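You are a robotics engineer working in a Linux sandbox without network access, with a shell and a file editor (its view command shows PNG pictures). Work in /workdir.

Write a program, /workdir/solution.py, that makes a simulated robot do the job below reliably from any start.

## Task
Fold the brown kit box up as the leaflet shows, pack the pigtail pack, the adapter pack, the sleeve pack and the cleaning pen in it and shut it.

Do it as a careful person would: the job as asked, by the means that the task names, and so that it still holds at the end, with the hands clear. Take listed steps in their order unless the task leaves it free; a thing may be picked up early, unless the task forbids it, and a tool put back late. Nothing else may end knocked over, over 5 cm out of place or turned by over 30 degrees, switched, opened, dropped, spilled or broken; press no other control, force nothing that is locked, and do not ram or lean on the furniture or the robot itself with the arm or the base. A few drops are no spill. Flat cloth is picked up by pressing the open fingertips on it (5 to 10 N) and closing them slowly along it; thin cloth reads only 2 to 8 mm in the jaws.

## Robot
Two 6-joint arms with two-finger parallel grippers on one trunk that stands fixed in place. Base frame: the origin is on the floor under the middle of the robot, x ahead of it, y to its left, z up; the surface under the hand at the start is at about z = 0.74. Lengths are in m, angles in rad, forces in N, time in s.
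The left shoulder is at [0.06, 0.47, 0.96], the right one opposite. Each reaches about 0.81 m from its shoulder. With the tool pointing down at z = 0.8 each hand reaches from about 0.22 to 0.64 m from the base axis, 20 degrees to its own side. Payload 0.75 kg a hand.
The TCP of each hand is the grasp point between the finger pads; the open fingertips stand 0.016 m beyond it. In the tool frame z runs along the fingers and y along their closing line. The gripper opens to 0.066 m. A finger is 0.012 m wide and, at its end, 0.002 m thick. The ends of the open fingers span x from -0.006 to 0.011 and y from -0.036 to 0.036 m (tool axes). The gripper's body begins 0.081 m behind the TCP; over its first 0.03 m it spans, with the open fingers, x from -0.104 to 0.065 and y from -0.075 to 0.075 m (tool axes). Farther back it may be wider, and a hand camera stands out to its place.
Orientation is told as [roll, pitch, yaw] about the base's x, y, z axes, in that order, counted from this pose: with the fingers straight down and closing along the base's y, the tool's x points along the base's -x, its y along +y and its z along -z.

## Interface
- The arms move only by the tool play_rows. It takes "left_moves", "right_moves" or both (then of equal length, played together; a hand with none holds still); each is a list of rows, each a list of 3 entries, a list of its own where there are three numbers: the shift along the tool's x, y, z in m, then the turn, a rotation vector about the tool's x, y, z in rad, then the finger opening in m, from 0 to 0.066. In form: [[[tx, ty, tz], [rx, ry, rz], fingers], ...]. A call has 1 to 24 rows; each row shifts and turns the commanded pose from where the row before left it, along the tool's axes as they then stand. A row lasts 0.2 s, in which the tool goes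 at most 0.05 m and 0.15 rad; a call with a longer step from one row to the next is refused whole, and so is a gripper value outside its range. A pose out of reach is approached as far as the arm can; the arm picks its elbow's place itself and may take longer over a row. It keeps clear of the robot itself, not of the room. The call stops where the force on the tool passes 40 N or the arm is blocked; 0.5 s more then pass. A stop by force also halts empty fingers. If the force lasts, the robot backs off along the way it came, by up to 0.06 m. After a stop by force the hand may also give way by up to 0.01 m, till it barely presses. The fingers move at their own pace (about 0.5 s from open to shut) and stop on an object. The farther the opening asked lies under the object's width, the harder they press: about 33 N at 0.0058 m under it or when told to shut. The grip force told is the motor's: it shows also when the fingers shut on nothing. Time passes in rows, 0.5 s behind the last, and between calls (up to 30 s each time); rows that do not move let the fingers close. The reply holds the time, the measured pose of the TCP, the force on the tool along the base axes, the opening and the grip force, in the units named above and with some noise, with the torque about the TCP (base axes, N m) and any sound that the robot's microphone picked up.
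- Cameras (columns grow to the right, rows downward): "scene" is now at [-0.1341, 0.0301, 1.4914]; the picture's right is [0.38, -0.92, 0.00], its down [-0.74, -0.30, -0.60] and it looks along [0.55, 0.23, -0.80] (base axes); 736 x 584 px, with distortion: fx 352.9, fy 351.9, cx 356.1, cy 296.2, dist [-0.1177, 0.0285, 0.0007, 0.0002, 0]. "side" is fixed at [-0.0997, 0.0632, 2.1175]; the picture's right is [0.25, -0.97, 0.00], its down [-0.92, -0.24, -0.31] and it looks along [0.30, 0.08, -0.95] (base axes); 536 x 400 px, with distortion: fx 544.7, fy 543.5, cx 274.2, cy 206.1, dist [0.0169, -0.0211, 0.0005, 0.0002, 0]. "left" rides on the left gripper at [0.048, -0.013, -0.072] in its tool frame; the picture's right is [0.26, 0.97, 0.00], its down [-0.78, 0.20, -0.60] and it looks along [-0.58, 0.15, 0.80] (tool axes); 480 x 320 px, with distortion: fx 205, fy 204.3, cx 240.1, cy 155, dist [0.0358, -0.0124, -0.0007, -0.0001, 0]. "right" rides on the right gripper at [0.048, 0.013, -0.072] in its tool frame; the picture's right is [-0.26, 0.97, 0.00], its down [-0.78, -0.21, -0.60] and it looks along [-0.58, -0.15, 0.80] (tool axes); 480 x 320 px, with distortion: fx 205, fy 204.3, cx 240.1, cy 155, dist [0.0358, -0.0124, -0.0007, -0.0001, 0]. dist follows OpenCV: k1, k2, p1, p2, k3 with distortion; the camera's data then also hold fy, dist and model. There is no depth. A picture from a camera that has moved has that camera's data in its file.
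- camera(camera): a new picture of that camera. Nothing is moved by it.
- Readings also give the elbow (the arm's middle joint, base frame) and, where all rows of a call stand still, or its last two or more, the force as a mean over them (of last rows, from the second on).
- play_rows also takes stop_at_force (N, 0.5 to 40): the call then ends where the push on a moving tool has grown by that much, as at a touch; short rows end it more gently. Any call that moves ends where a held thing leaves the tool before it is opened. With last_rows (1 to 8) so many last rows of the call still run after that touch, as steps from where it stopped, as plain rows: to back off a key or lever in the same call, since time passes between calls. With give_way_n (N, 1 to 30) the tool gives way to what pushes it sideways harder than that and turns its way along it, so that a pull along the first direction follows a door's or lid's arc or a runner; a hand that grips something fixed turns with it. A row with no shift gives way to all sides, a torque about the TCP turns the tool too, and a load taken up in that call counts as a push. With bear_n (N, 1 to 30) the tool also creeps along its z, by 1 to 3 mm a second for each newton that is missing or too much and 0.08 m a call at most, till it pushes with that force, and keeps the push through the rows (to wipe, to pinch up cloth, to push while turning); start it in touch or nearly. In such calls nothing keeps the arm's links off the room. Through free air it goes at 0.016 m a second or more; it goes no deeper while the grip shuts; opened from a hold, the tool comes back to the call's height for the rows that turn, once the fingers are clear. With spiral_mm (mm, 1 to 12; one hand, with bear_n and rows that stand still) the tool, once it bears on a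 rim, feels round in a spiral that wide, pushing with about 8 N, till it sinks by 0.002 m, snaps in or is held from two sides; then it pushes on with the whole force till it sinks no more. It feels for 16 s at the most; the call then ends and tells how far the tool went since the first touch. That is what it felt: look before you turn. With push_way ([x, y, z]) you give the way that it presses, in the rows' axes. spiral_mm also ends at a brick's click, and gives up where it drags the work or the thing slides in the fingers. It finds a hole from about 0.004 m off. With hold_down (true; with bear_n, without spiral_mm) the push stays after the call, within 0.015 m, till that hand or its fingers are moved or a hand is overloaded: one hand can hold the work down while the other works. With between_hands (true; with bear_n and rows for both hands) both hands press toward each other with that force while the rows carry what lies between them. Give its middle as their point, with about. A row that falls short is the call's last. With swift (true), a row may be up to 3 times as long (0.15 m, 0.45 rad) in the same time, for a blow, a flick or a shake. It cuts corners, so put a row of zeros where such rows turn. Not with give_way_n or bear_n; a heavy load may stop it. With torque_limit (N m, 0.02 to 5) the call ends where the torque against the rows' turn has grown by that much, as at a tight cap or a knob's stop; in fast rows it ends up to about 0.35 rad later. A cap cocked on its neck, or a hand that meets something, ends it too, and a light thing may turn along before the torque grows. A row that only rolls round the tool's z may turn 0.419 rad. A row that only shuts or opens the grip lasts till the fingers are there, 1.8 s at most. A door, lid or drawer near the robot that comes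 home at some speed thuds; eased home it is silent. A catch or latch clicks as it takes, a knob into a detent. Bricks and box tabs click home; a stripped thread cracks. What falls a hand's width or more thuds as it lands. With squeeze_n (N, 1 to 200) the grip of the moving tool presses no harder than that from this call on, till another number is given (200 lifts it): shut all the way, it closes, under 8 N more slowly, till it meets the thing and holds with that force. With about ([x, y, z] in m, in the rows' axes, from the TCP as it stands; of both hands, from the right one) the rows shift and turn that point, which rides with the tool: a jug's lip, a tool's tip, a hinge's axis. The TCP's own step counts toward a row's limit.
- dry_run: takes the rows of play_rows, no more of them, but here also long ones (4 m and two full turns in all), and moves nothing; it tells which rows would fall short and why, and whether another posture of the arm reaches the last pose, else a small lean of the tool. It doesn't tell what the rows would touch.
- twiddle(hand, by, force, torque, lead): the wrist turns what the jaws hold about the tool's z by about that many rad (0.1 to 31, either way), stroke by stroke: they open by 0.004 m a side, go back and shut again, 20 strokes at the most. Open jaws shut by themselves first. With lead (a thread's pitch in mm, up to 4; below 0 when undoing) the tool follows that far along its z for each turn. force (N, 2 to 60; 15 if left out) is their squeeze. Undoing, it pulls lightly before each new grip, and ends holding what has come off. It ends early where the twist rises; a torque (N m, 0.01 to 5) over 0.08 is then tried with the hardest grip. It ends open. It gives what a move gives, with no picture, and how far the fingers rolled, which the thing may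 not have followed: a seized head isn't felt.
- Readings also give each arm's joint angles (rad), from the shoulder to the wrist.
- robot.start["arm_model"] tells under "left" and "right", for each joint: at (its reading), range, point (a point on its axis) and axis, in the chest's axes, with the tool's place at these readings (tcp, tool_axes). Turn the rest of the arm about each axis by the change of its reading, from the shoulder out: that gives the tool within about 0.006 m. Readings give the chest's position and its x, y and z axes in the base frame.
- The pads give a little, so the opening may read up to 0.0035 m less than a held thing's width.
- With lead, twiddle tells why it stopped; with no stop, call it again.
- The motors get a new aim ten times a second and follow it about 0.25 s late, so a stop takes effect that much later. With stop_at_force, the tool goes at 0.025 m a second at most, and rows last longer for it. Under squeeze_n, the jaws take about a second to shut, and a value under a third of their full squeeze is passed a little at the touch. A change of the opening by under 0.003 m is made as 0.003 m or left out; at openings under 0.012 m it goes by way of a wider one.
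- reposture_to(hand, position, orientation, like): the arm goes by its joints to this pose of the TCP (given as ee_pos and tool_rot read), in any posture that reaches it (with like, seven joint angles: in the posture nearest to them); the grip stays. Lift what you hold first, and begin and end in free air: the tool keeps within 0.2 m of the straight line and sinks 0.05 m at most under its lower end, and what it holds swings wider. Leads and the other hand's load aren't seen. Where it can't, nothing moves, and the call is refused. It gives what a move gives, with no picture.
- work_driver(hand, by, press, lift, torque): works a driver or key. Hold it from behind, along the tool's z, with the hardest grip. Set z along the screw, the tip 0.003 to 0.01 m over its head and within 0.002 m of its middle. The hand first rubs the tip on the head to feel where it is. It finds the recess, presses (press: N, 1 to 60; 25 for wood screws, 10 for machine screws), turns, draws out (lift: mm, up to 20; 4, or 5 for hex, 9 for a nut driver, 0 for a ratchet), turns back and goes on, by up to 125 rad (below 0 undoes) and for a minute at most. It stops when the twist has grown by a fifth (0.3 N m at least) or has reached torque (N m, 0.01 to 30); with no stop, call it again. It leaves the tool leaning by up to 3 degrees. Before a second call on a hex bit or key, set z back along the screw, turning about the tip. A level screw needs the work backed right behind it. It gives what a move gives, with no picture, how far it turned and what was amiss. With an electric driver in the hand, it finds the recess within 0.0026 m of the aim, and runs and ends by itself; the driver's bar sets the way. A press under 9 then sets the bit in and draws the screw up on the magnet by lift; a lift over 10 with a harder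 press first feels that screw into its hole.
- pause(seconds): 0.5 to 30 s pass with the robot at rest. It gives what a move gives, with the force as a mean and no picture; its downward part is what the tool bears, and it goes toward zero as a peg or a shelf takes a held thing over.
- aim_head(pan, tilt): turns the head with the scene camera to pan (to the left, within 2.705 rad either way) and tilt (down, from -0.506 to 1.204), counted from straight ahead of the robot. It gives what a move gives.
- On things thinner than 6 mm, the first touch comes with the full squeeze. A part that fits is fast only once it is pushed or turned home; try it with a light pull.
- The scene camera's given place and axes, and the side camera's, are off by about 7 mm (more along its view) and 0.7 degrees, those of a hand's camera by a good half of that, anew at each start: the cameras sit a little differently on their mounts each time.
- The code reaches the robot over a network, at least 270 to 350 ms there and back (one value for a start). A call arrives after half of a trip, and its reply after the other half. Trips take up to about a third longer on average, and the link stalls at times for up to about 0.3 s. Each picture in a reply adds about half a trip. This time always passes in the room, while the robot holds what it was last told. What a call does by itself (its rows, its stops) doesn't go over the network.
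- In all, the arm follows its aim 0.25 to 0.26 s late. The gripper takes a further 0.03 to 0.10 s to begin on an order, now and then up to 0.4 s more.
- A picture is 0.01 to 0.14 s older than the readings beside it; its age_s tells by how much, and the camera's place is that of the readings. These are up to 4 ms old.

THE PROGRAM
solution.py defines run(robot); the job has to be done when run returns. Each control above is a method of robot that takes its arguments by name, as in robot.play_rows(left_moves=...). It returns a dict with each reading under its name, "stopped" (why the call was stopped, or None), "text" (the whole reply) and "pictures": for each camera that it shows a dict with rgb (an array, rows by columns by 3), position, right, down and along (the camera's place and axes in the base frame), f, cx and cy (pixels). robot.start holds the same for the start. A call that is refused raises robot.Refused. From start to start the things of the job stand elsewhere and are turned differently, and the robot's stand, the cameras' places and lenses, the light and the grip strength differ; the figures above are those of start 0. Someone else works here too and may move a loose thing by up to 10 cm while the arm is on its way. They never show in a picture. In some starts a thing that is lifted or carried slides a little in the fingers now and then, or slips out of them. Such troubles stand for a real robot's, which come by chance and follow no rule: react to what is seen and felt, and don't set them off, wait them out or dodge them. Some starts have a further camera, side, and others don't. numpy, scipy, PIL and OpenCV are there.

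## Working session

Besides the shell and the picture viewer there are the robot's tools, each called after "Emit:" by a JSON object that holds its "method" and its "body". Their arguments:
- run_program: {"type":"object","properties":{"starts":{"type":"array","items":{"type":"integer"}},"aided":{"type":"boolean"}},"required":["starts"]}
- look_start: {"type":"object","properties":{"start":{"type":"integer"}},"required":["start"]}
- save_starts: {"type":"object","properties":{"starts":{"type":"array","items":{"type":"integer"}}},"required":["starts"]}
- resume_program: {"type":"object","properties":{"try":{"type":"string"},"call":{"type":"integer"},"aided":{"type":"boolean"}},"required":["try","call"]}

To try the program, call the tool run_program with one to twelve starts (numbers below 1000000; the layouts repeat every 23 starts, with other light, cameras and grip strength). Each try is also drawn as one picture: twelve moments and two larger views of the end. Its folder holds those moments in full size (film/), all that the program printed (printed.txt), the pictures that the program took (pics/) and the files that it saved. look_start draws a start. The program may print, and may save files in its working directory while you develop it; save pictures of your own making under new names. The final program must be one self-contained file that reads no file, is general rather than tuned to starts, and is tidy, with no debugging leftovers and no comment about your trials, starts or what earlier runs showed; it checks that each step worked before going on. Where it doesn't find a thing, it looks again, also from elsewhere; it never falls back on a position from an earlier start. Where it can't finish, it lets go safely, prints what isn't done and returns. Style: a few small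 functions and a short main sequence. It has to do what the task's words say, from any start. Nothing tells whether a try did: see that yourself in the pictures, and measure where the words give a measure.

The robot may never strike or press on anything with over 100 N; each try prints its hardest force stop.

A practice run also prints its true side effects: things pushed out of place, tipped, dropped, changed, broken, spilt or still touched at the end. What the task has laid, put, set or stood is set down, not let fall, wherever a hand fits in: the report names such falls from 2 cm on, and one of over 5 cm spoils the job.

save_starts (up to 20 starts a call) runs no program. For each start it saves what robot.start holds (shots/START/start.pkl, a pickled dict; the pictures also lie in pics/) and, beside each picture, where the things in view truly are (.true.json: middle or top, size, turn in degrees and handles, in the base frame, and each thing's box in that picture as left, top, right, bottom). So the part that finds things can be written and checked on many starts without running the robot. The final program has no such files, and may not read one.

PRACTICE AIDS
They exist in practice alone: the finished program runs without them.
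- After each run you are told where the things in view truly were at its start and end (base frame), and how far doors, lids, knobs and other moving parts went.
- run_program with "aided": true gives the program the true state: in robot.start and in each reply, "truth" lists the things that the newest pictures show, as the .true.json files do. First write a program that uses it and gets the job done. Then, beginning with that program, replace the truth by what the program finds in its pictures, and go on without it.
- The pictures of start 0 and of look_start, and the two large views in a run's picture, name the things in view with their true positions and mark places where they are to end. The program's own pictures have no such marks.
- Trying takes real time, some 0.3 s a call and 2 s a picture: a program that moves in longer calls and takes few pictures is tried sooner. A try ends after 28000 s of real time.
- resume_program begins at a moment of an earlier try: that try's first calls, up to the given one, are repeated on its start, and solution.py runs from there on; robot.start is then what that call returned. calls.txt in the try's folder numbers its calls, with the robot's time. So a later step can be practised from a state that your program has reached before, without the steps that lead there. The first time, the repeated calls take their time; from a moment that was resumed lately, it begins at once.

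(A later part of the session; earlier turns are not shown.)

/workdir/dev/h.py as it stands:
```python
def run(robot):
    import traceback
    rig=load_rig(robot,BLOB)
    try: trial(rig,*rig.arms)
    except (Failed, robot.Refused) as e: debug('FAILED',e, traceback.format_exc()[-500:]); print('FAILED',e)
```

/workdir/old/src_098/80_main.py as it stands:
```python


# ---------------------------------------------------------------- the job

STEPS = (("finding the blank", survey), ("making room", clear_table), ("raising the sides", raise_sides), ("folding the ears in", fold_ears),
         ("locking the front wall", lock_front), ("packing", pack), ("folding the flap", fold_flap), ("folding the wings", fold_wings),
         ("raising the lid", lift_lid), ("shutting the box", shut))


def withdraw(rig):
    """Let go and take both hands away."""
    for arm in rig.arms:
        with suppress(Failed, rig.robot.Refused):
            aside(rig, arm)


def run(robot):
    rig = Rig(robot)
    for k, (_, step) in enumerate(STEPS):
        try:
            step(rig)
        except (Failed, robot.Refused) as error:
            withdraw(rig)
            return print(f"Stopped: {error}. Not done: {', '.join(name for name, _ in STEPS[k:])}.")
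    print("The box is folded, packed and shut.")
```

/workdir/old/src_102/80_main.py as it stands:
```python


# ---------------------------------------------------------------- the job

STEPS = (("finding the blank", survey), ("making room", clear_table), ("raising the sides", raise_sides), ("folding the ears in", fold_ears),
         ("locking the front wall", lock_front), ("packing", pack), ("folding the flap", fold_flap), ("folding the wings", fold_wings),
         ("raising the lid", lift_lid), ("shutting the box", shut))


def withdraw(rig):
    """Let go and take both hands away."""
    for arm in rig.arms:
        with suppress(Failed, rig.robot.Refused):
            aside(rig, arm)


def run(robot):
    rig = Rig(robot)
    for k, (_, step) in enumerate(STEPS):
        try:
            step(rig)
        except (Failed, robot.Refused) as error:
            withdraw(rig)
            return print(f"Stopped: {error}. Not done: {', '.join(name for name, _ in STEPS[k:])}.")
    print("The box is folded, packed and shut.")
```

Emit:
{"method": "resume_program", "body": {"try": "108_start47", "call": 356, "aided": true}}

```text
start 47: the program ran to its end; ended at 677 s after 29 calls; force stops 0; side effects: none; picture: runs/109_start47/film.png
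truly, at the start (base frame, m): brown kit box middle [0.419, 0.138, 0.741], turned -15.0 degrees; pigtail pack middle [0.556, -0.209, 0.75], turned 132.0 degrees; brown kit box inside top [0.42, 0.14, 0.743], turned -15.0 degrees; adapter pack middle [0.514, -0.115, 0.751], turned -15.0 degrees; sleeve pack middle [0.373, -0.144, 0.749], turned -89.0 degrees; cleaning pen middle [0.264, -0.143, 0.749], turned -105.0 degrees; brown kit box left side middle [0.305, 0.169, 0.741], turned to 0.0 degrees (shut 90.0, open 0.0); brown kit box left front ear middle [0.275, 0.055, 0.741], turned to -0.0 degrees (shut 90.0, open 0.0); brown kit box front wall middle [0.389, 0.024, 0.741], turned to -0.0 degrees (shut 90.0, open 0.0); brown kit box wall top middle [0.381, -0.005, 0.741], turned to -0.0 degrees (shut 90.0, open 0.0); brown kit box inner wall middle [0.374, -0.033, 0.741], turned to -0.0 degrees (shut 90.0, open 0.0); brown kit box left back ear middle [0.335, 0.282, 0.741], turned to 0.0 degrees (shut 90.0, open 0.0); brown kit box back wall middle [0.449, 0.253, 0.741], turned to -0.0 degrees (shut 90.0, open 0.0); brown kit box right side middle [0.534, 0.108, 0.741], turned to 0.0 degrees (shut 90.0, open 0.0); brown kit box right front ear middle [0.503, -0.005, 0.741], turned to -0.0 degrees (shut 90.0, open 0.0); brown kit box right back ear middle [0.563, 0.222, 0.741], turned to 0.0 degrees (shut 90.0, open 0.0)
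truly, at the end (base frame, m): brown kit box middle [0.368, 0.213, 0.741], turned -7.0 degrees; pigtail pack middle [0.556, -0.209, 0.75], turned 132.0 degrees; brown kit box inside top [0.368, 0.215, 0.743], turned -7.0 degrees; adapter pack middle [0.514, -0.115, 0.751], turned -15.0 degrees; sleeve pack middle [0.373, -0.144, 0.749], turned -89.0 degrees; cleaning pen middle [0.264, -0.143, 0.749], turned -105.0 degrees; brown kit box left back ear middle [0.316, 0.307, 0.769], turned to 91.8 degrees (shut 90.0, open 0.0); brown kit box left side middle [0.277, 0.224, 0.768], turned to 88.9 degrees (shut 90.0, open 0.0); brown kit box left lid wing middle [0.289, 0.459, 0.742], turned to 0.2 degrees (shut 90.0, open 0.0); brown kit box back wall middle [0.382, 0.33, 0.742], turned to 0.0 degrees (shut 90.0, open 0.0); brown kit box right back ear middle [0.441, 0.291, 0.769], turned to 93.4 degrees (shut 90.0, open 0.0); brown kit box lid middle [0.396, 0.442, 0.742], turned to -0.0 degrees (shut 90.0, open 0.0); brown kit box wall top middle [0.358, 0.125, 0.795], turned to 83.6 degrees (shut 90.0, open 0.0); brown kit box left front ear middle [0.296, 0.132, 0.769], turned to 89.6 degrees (shut 90.0, open 0.0); brown kit box inner wall middle [0.358, 0.129, 0.769], turned to 95.6 degrees (shut 90.0, open 0.0); brown kit box right side middle [0.46, 0.202, 0.768], turned to 88.9 degrees (shut 90.0, open 0.0)
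truly, parts that move: brown kit box left side turns from 90 (shut) to 0 (open) degrees: 0 at the start, 0 to 89.5 on the way, 88.9 at the end; brown kit box left front ear turns from 90 (shut) to 0 (open) degrees: -0 at the start, -0 to 106.9 on the way, 89.6 at the end; brown kit box front wall turns from 90 (shut) to 0 (open) degrees: -0 at the start, -0 to 90.5 on the way, 89.5 at the end; brown kit box wall top turns from 90 (shut) to 0 (open) degrees: -0 at the start, -0 to 90.3 on the way, 83.6 at the end; brown kit box inner wall turns from 90 (shut) to 0 (open) degrees: -0 at the start, -0 to 104.8 on the way, 95.6 at the end; brown kit box left back ear turns from 90 (shut) to 0 (open) degrees: 0 at the start, 0 to 92 on the way, 91.8 at the end; brown kit box back wall turns from 90 (shut) to 0 (open) degrees: -0 at the start, -2.1 to 2.1 on the way, 0 at the end; brown kit box right side turns from 90 (shut) to 0 (open) degrees: 0 at the start, 0 to 90 on the way, 88.9 at the end
```

```bash
cd /workdir; cat runs/109*/log.txt | cut -c1-260
```

```text
located [0.366 0.215] -7.0 {} [(178, 3534)] [0.369 0.216 -7] LBe=92 Ls=89 RBe=93 WT=80 LFe=90 IW=99 Rs=89
 638 start [0.369 0.216 -7] [ -24 -601  318] [ -47 -570  319] F [ 0  0 -3] w38.5 
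located [0.367 0.215] -6.9 {} [(177, 3585)] [0.369 0.216 -7] FW=90
   pressed right 15 7.8 [ 4.2  4.4 20.8]
 652 pressed -89 [0.369 0.215 -7 tilt 4] [ -2 -95  53] F [ 4  5 21] w0.0 
 655 free [0.369 0.216 -7] [  1 -90  68] F [ 0  1 -5] w0.0 
located [0.367 0.215] -6.9 {} [(176, 3599)] [0.369 0.216 -7]
   pressed right 15 8.3 [ 0.8  0.4 21.4]
 665 pressed -86 [0.369 0.215 -7 tilt 3] WT=84 IW=96 [ -1 -90  54] F [ 1  0 21] w0.0 
 668 free [0.368 0.213 -7] [  0 -86  71] F [ 0  1 -4] w0.0 
[('brown kit box back wall', 0.0), ('brown kit box wall top', 83.6), ('brown kit box inner wall', 95.6)]
```

```bash
cd /workdir && ./mk.py && wc -l src/* solution.py && cat src/80_main.py
```

```text
    54 src/05_debug.py
    97 src/10_geom.py
   249 src/20_arm.py
    47 src/30_view.py
   142 src/40_blank.py
   137 src/45_box.py
    55 src/50_survey.py
   118 src/55_items.py
    53 src/58_room.py
   150 src/59_moves.py
   145 src/60_fold.py
   146 src/65_front.py
   180 src/70_pack.py
   125 src/75_close.py
    40 src/80_main.py
  1751 solution.py
  3489 total


# ---------------------------------------------------------------- the job

STEPS = {
    "find the blank": survey,
    "make room": clear_table,
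    "place the blank": place_blank,
    "raise the far side": partial(raise_side, end="far"),
    "raise the near side": partial(raise_side, end="near"),
    "fold the ears in": fold_ears,
    "crease the wall top": crease_wall_top,
    "lock the front wall": lock_front,
    "pack the items": pack,
    "fold the flap": fold_flap,
    "fold the far wing": partial(fold_wing, end="far"),
    "fold the near wing": partial(fold_wing, end="near"),
    "raise the lid": lift_lid,
    "shut the box": shut}


def attempt(rig, name):
    """Try a step a few times, with the hands taken away in between. Tells whether it worked."""
    for _ in range(4):
        try:
            STEPS[name](rig)
            return True
        except (Failed, rig.robot.Refused) as fault:
            debug('FAILED', name, fault, __import__('traceback').format_exc()[-400:] if 'stopped' in str(fault) else '')
            print(f"Could not {name}: {fault}.")
            withdraw(rig)
    return False


def run(robot):
    rig, names = Rig(robot), list(STEPS)
    for k, name in enumerate(names):
        if not attempt(rig, name):
            return print("Not done:", ", ".join(names[k:]))
    print("The box is folded, packed and shut.")
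```

```bash
cd /workdir && cat src/05_debug.py src/10_geom.py src/20_arm.py
```

```text
import pickle, os, time
import numpy as np
np.set_printoptions(suppress=True, linewidth=220, precision=4)
AIDED = [False]; TRUTH = {}
def debug(*a):
    with open('log.txt', 'a') as f: print(*a, file=f)
def plain(o):
    if isinstance(o, (list, tuple)): return [plain(i) for i in o]
    if isinstance(o, dict): return {k: plain(v) for k, v in o.items()}
    if type(o).__name__ == 'View': return dict(view=1, rgb=o.rgb, pose=o.pose, arm=o.arm.name if o.arm else None, q=o.q, f=o.focus[0], fy=o.focus[1], cx=o.centre[0], cy=o.centre[1], dist=o.dist)
    if type(o).__name__ == 'Arm': return dict(o.__dict__)
    return o
def keep(name, o): pickle.dump(plain(o), open(name + '.pkl', 'wb'))
SHORT = {'left side':'Ls','right side':'Rs','left front ear':'LFe','right front ear':'RFe','left back ear':'LBe','right back ear':'RBe','front wall':'FW','wall top':'WT','inner wall':'IW','back wall':'BW','lid':'Lid','left lid wing':'Lw','right lid wing':'Rw','lid flap':'Fl'}
LAST = {}
def truth_line(truth):
    """the box and the folds that changed since they were last told"""
    out = []
    for t in truth or []:
        n = t['name'].replace('brown kit box', '').strip()
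        if n == '': out.insert(0, '[%.3f %.3f %d%s]' % (*t['centre'][:2], t['yaw'], ' tilt %d' % t['tilt'] if t['tilt'] else ''))
        elif n in SHORT and abs(t['now'] - LAST.get(n, 0)) > 2.5: out.append('%s=%.0f' % (SHORT[n], t['now'])); LAST[n] = t['now']
    return ' '.join(out)
def truth_box(rig): return truth_line(rig.seen.get('truth'))
def tips(arm, base): return [(place(np.linalg.inv(base) @ arm.pose, (0, s * arm.width / 2, TIP)) * 1000).round().astype(int) for s in ((-1, 1) if arm.width > .003 else (0,))]
def snap(rig, tag, arm, base=None, cams=('scene',)):
    T = {}
    if rig.robot.start.get('truth'):
        for c in cams + (arm.name,):
            for t in rig.robot.camera(camera=c).get('truth') or []: T[t['name']] = t
    base = rig.box if base is None else base
    debug('%4.0f' % rig.reply['time_s'], tag, truth_line(list(T.values())), *tips(arm, base), 'F', (base[:3, :3].T @ arm.force).round().astype(int), 'w%.1f' % (arm.width * 1000), (rig.reply['stopped'] or '')[:80], *[l for l in rig.reply['text'].split('\n') if 'sound' in l or 'heard' in l or 'reach' in l])
def things(rig):
    inv = np.linalg.inv(rig.box)
    debug([(t['name'][:3], (1000 * place(inv, t['centre'])).round().tolist(), t['yaw'], t['tilt']) for t in rig.robot.camera(camera='scene').get('truth') or [] if 'box' not in t['name']])
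def save_rig(rig, name='rig'):
    pickle.dump(dict(arms=[dict(a.__dict__) for a in rig.arms], rest={k: v for k, v in rig.__dict__.items() if k not in ('robot', 'arms', 'left', 'right', 'seen')}), open(name + '.pkl', 'wb'))
    debug('saved', name, 'at time', getattr(rig, 'reply', {}).get('time_s'))
def load_rig(robot, blob):
    import base64, zlib
    d = min((pickle.loads(zlib.decompress(base64.b64decode(b))) for b in blob.split(',')), key=lambda d: sum(np.abs(np.array(robot.start[a['name'] + '_joint angles'])[JOINTS] - a['q']).sum() for a in d['arms']))
    rig = Rig.__new__(Rig); rig.robot = robot; rig.folds = {}; rig.__dict__.update(d['rest'])
    rig.arms = [Arm.__new__(Arm) for _ in range(2)]
    for a, s in zip(rig.arms, d['arms']): a.lead = np.zeros(6); a.__dict__.update(s)
    rig.left, rig.right = rig.arms
    return rig
def log(rig, rows, options):
    if rig.reply['stopped'] or 'reach' in rig.reply['text']: debug('   STOP', rig.reply['time_s'], rig.reply['stopped'], *[l for l in rig.reply['text'].split('\n') if 'reach' in l])
    with open('moves.pkl', 'ab') as f:
        pickle.dump(dict(box=rig.box, t=rig.reply['time_s'], stopped=rig.reply['stopped'], text=rig.reply['text'], options=options, n={k: len(v) for k, v in rows.items()}, arms={a.name: dict(q=a.q, aim=a.aim, slack=a.slack, push=a.push, command=a.command, force=a.force, pose=a.pose, bend=a.bend, grip=a.grip, width=a.width) for a in rig.arms}, rest=dict(box=rig.box, folds=rig.folds, items=rig.items, packed=rig.packed)), f)
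def log_look(rig, reply, view):
    rig.seen = reply
    with open('looks.pkl', 'ab') as f:
        pickle.dump(dict(t=reply.get('time_s'), box=rig.box, folds=dict(rig.folds), truth=reply.get('truth'), arm=view.arm.name if view.arm else None, pose=view.pose, leaflet=rig.leaflet), f)
import re
from contextlib import suppress
from functools import partial
from itertools import product
from typing import NamedTuple

import cv2
import numpy as np
from scipy.ndimage import map_coordinates
from scipy.optimize import least_squares
from scipy.spatial.transform import Rotation

TABLE = 0.74
CARD = 0.003
OPEN = 0.066
TIP = 0.017  # from the TCP to the fingertips
X, Y, Z = np.eye(3)


class Failed(Exception):
    """A step that did not work."""


def require(condition, fault):
    if not condition:
        raise Failed(fault)


# ---------------------------------------------------------------- geometry

def turn(vector):
    return cv2.Rodrigues(np.asarray(vector, float))[0]


def turn_of(rotation):
    return Rotation.from_matrix(rotation).as_rotvec()


def frame(rotation=np.eye(3), position=(0, 0, 0)):
    pose = np.eye(4)
    pose[:3, :3], pose[:3, 3] = rotation, position
    return pose


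def nudge(six):
    """The pose of a rotation vector and a shift."""
    return frame(turn(six[:3]), six[3:])


def between(a, b):
    """Rotation vector and shift from pose a to pose b, in the axes of a."""
    step = np.linalg.solve(a, b)
    return np.r_[turn_of(step[:3, :3]), step[:3, 3]]


def hinge(axis, point, angle):
    rotation = turn(np.asarray(axis) * angle)
    return frame(rotation, point - rotation @ point)


def on_table(x, y, yaw):
    return frame(turn(Z * yaw), (x, y, TABLE))


def yaw_of(pose):
    return np.arctan2(pose[1, 0], pose[0, 0])


def place(pose, points):
    return np.asarray(points) @ pose[:3, :3].T + pose[:3, 3]


def unit(v):
    return v / (np.linalg.norm(v, axis=-1, keepdims=True) + 1e-12)


def cos(degrees):
    return np.cos(np.radians(degrees))


def sin(degrees):
    return np.sin(np.radians(degrees))


def heading(degrees):
    return np.array([cos(degrees), sin(degrees), 0])


def tool(spin=0, lean=0, toward=0):
    """Fingers down, spun about the vertical, then leant so that they point toward a bearing (degrees)."""
    leaning = turn(np.cross(heading(toward), Z) * np.radians(lean))
    return leaning @ turn(Z * np.radians(spin)) @ np.diag([-1.0, 1, -1])


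def tip_at(point, rotation, side=0.0):
    """The tool pose that puts the fingertips (or a point aside of them along tool y) at a point."""
    return frame(rotation, np.asarray(point) - rotation @ (0, side, TIP))


# ---------------------------------------------------------------- arms

JOINTS = [0, 1, 3, 4, 5, 6]
SLACK = np.array([2.9, 11.3, 7.3, 2.5, 3.5, 2]) * 1e-3  # how far each joint trails its command
STIFFNESS = np.array([43, 265, 227, 78, 37, 10.4])  # N m per rad
PLATFORM = (0.175, 0.85)  # the x and z within which the robot's own platform lies


def hand_points(poses, grip):
    """The outermost points of the fingers and the gripper's body at tool poses."""
    hand = np.array([(x, s * y, z) for s in (-1, 1) for x, y, z in (
        (0, grip / 2 + 0.002, TIP), (0, grip / 2 + 0.031, -0.033), (0.03, grip / 2 + 0.037, -0.06), (-0.03, grip / 2 + 0.037, -0.06),
        (0, 0.08, -0.08), (0.065, 0.03, -0.08), (-0.104, 0.03, -0.08))])
    return hand @ np.swapaxes(poses[..., :3, :3], -1, -2) + poses[..., None, :3, 3]


def stop_row(reply):
    """How many rows of a stopped call were played to their end."""
    found = re.search(r"row (\d+)", reply["stopped"])
    return int(found.group(1)) - 1 if found else 0


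class Mark(NamedTuple):
    """A true tool pose, the force that the fingertips are to put on things there, and the opening."""
    pose: np.ndarray
    push: np.ndarray = np.zeros(3)
    grip: float = None

    def toward(self, other, part):
        step = between(self.pose, other.pose)
        grip = None if other.grip is None else self.grip + (other.grip - self.grip) * part
        return Mark(self.pose @ nudge(step * part), self.push + (other.push - self.push) * part, grip)


class Arm:
    """One arm's kinematics, with the errors of its readings and what it was last told."""

    def __init__(self, name, reading):
        model = reading["arm_model"][name]
        chest = np.array(reading["chest position"])
        self.name = name
        self.axes = unit(np.array(model["axis"])[JOINTS])
        self.points = np.array(model["point"])[JOINTS] + chest
        self.rest = np.array(model["at"])[JOINTS]
        self.limits = np.array(model["range"])[JOINTS]
        self.home = frame(turn(turn_of(np.transpose(model["tool_axes"]))), model["tcp"] + chest)
        self.offset = np.zeros(6)
        self.grip = OPEN
        self.read(reading)
        self.mount = np.linalg.solve(self.read_pose, camera_pose(reading["pictures"][name]))
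        self.restart()

    def chain(self, q):
        """The tool's pose, the joints' axes and a point on each."""
        pose, axes, points = np.eye(4), [], []
        for axis, point, angle in zip(self.axes, self.points, q - self.rest):
            axes.append(pose[:3, :3] @ axis)
            points.append(place(pose, point))
            pose = pose @ hinge(axis, point, angle)
        return pose @ self.home, np.array(axes), np.array(points)

    def solve(self, pose, q):
        """The joint angles near q for a tool pose, or None."""
        for _ in range(40):
            now, axes, points = self.chain(q)
            miss = np.r_[turn_of(pose[:3, :3] @ now[:3, :3].T), pose[:3, 3] - now[:3, 3]]
            if np.abs(miss).max() < 2e-5:
                return q
            jac = np.c_[axes, np.cross(axes, now[:3, 3] - points)].T
            step = np.linalg.solve(jac.T @ jac + 1e-6 * np.eye(6), jac.T @ miss)
            q = q + step * min(1, 0.4 / np.abs(step).max())
        return None

    def read(self, reading):
        rotation = Rotation.from_euler("xyz", reading[self.name + "_tool_rot"]).as_matrix()
        self.read_pose = frame(rotation @ tool(), reading[self.name + "_ee_pos"])
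        self.q = np.array(reading[self.name + "_joint angles"])[JOINTS]
        finer = self.solve(self.read_pose, self.q)
        if finer is not None and np.abs(finer - self.q).max() < 0.02:
            self.q = finer
        self.force = np.array(reading[self.name + "_force"])
        self.width, self.grip_force = reading[self.name + "_grip_width"], reading[self.name + "_grip_force"]

    def restart(self):
        """The commanded pose is the measured one: at the start and after a stop."""
        self.slack, self.bend, self.lead = np.zeros((3, 6))
        self.push = np.zeros(3)
        self.catch_up()

    def catch_up(self):
        """Reckon the commanded pose from the measured one."""
        self.command, self.aim = self.chain(self.q + self.lead)[0], self.q

    @property
    def pose(self):
        """Where the tool truly is."""
        return self.chain(self.q + self.offset)[0]

    @property
    def goal(self):
        """Where the tool is meant to be."""
        return self.chain(self.aim + self.offset)[0]

    def within_limits(self, q):
        return q is not None and np.all(np.abs(q - self.offset - self.limits.mean(1)) < np.ptp(self.limits, axis=1) / 2 - 0.04)

    def posture(self, pose):
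        """The true joint angles for a tool pose with the wrist unflipped, or None."""
        for spin in (0, 2, -2):
            q = self.solve(pose, np.r_[self.rest[:3], 0, 1.2, spin])
            if q is not None:
                q[5] = (q[5] + np.pi) % (2 * np.pi) - np.pi
                if self.within_limits(q) and q[4] > 0.15:
                    return q
        return None

    def plan(self, marks, step):
        """Joint readings, pushes and openings, row by row, on straight lines through marks."""
        last, q, path = Mark(self.goal, self.push, self.grip), self.aim + self.offset, []
        for mark in marks:
            mark = mark if isinstance(mark, Mark) else Mark(mark)
            mark = mark._replace(grip=last.grip if mark.grip is None else mark.grip)
            leg = self.straight(q, last, mark, step) or [(joints, mark.push, mark.grip) for joints in self.swing(q, mark.pose)]
            last, q = mark, leg[-1][0]
            path += [(joints - self.offset, push, grip) for joints, push, grip in leg]
        return path

    def straight(self, q, start, end, step):
        """The rows from one mark to the next, or None where the joints can't follow or the turn is wide."""
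        turning, shift = np.linalg.norm(between(start.pose, end.pose).reshape(2, 3), axis=1)
        count, leg = 1 + int(max(shift / step, turning / min(0.12, 16 * step), np.linalg.norm(end.push - start.push) / 3.1)), []
        for part in np.arange(1, count + 1) / count:
            now = start.toward(end, part)
            q = self.solve(now.pose, q)
            if turning > 1.5 or not self.within_limits(q):
                return None
            leg.append((q, now.push, now.grip))
        return leg

    def swing(self, q, pose):
        """Rows for a wide turn in free air: it goes by the joints, so that the wrist turns the right way round, and arches a little."""
        def arched(part):
            joints = q + part * (end - q)
            over = self.chain(joints)[0]
            over[2, 3] = max(over[2, 3], np.interp(part, (0, 1), heights) + 0.025 * np.sin(np.pi * part))
            higher = self.solve(over, joints)
            return higher if self.within_limits(higher) else joints

        end = self.posture(pose)
        heights = [self.chain(q)[0][2, 3], pose[2, 3]]
        if end is None or min(heights) < TABLE + 0.075:
            raise Failed(f"the {self.name} hand does not reach {pose[:3, 3].round(3)}")
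        poses = [self.chain(arched(part))[0] for part in np.linspace(0, 1, 9)]
        steps = np.array([between(a, b) for a, b in zip(poses, poses[1:])])
        count = 1 + int(8 * np.linalg.norm(steps.reshape(-1, 2, 3) / [[0.13], [0.038]], axis=2).max())
        return [arched(part) for part in np.arange(1, count + 1) / count]

    def row(self, q, push, grip):
        """The row that takes the joints to q, led by their slack, by the shoulder's sag and by what a push bends them."""
        pose, axes, points = self.chain(q)
        levers = np.cross(axes, place(pose, Z * TIP) - points)
        bend = levers @ push / STIFFNESS
        self.slack = np.clip(self.slack + (q + bend - self.aim - self.bend) / 0.003, -1, 1)
        self.bend, self.push, self.grip = bend, push, grip
        self.lead = bend + self.slack * SLACK
        reach = np.linalg.norm(place(pose, Z * -0.1)[:2] - points[1, :2])
        self.lead[1] += (reach - 0.37) * (0.03 * self.slack[1] - 0.047) - 0.003
        command = self.chain(q + self.lead)[0]
        nearest = min((x for x, _, z in hand_points(command, grip) if z < PLATFORM[1]), default=1)
        command[0, 3] += max(0, min(PLATFORM[0] + 0.005 - nearest, pose[0, 3] - command[0, 3] + 0.01))
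        step = between(self.command, command)
        step *= min(1, 0.049 / (np.linalg.norm(step[3:]) + 1e-9), 0.149 / (np.linalg.norm(step[:3]) + 1e-9))
        self.command, self.aim = self.command @ nudge(step), q
        return [step[3:].tolist(), step[:3].tolist(), float(self.grip)]


class Rig:
    """The robot: its two arms, its cameras and what is known of the box."""

    def __init__(self, robot):
        self.robot = robot
        self.left, self.right = self.arms = [Arm(name, robot.start) for name in ("left", "right")]
        self.head_error = np.eye(4)
        self.box, self.folds = on_table(0.35, 0.15, 0), {}
        self.leaflet, self.items, self.packed = None, {}, set()
        self.heard = ""

    def note(self, reply):
        self.reply = reply
        self.heard += reply["text"]
        for arm in self.arms:
            arm.read(reply)
        return reply

    def move(self, paths, step=0.035, wait=0, **options):
        """Take each arm through its poses. Tells whether the way was gone without a stop."""
        plans = {arm: arm.plan(marks, step) for arm, marks in paths.items()}
        count = max(map(len, plans.values())) + wait
        for first in range(0, count, 24):
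            rows = {arm.name + "_moves": [arm.row(*plan[min(k, len(plan) - 1)]) for k in range(first, min(first + 24, count))]
                    for arm, plan in plans.items()}
            reply = self.note(self.robot.play_rows(**rows, **options))
            log(self, rows, options)
            if reply["stopped"]:
                return self.resume({arm: plan[min(first + stop_row(reply), len(plan) - 1):] for arm, plan in plans.items()}, step, wait)
            if "out of reach" in reply["text"]:
                self.regain(plans)
                self.reply = reply
                return False
        return True

    def resume(self, rest, step, wait):
        """A stop slackens both arms, so a hand that held presses again. If it was a press that grew too hard, the move goes on more lightly."""
        reply = self.reply
        eased = [arm for arm in self.arms if arm.name + " hand" in reply["stopped"] and arm.push[2] < -12]
        holding = {arm: [(arm.aim, arm.push, arm.grip)] for arm in self.arms if arm not in rest and arm.push.any()}
        for arm in self.arms:
            arm.restart()
        holding, rest = ({arm: [Mark(arm.chain(q + arm.offset)[0], push * (0.85 if arm in eased else 1), grip) for q, push, grip in plan]
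                          for arm, plan in plans.items()} for plans in (holding, rest))
        if holding:
            self.move(holding, 0.004)
        self.reply = reply
        return bool(eased) and self.move(rest, 1.5 * step, wait)

    def regain(self, moved):
        """After a row that fell short, only free air tells where the command is."""
        for arm in moved:
            arm.catch_up()
        if any(arm.push.any() for arm in moved):
            self.move({arm: [arm.goal, frame(position=0.05 * Z) @ arm.goal] for arm in moved}, 0.01, wait=2)
            self.regain(moved)

    def go(self, arm, *poses, grip=None, step=0.035, wait=0):
        """Move one arm through free air."""
        arm.grip = arm.grip if grip is None else grip
        if not self.move({arm: poses}, step, wait):
            raise Failed(f"the {arm.name} hand was stopped on its way: {self.reply['stopped']}")

    def look(self, arm=None):
        """A picture from a hand, or from the head."""
        name = arm.name if arm else "scene"
        reply = self.robot.camera(camera=name)
        picture = reply["pictures"][name]
        view = View(picture, arm.pose @ arm.mount if arm else camera_pose(picture) @ self.head_error, arm)
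        log_look(self, reply, view)
        return view
```

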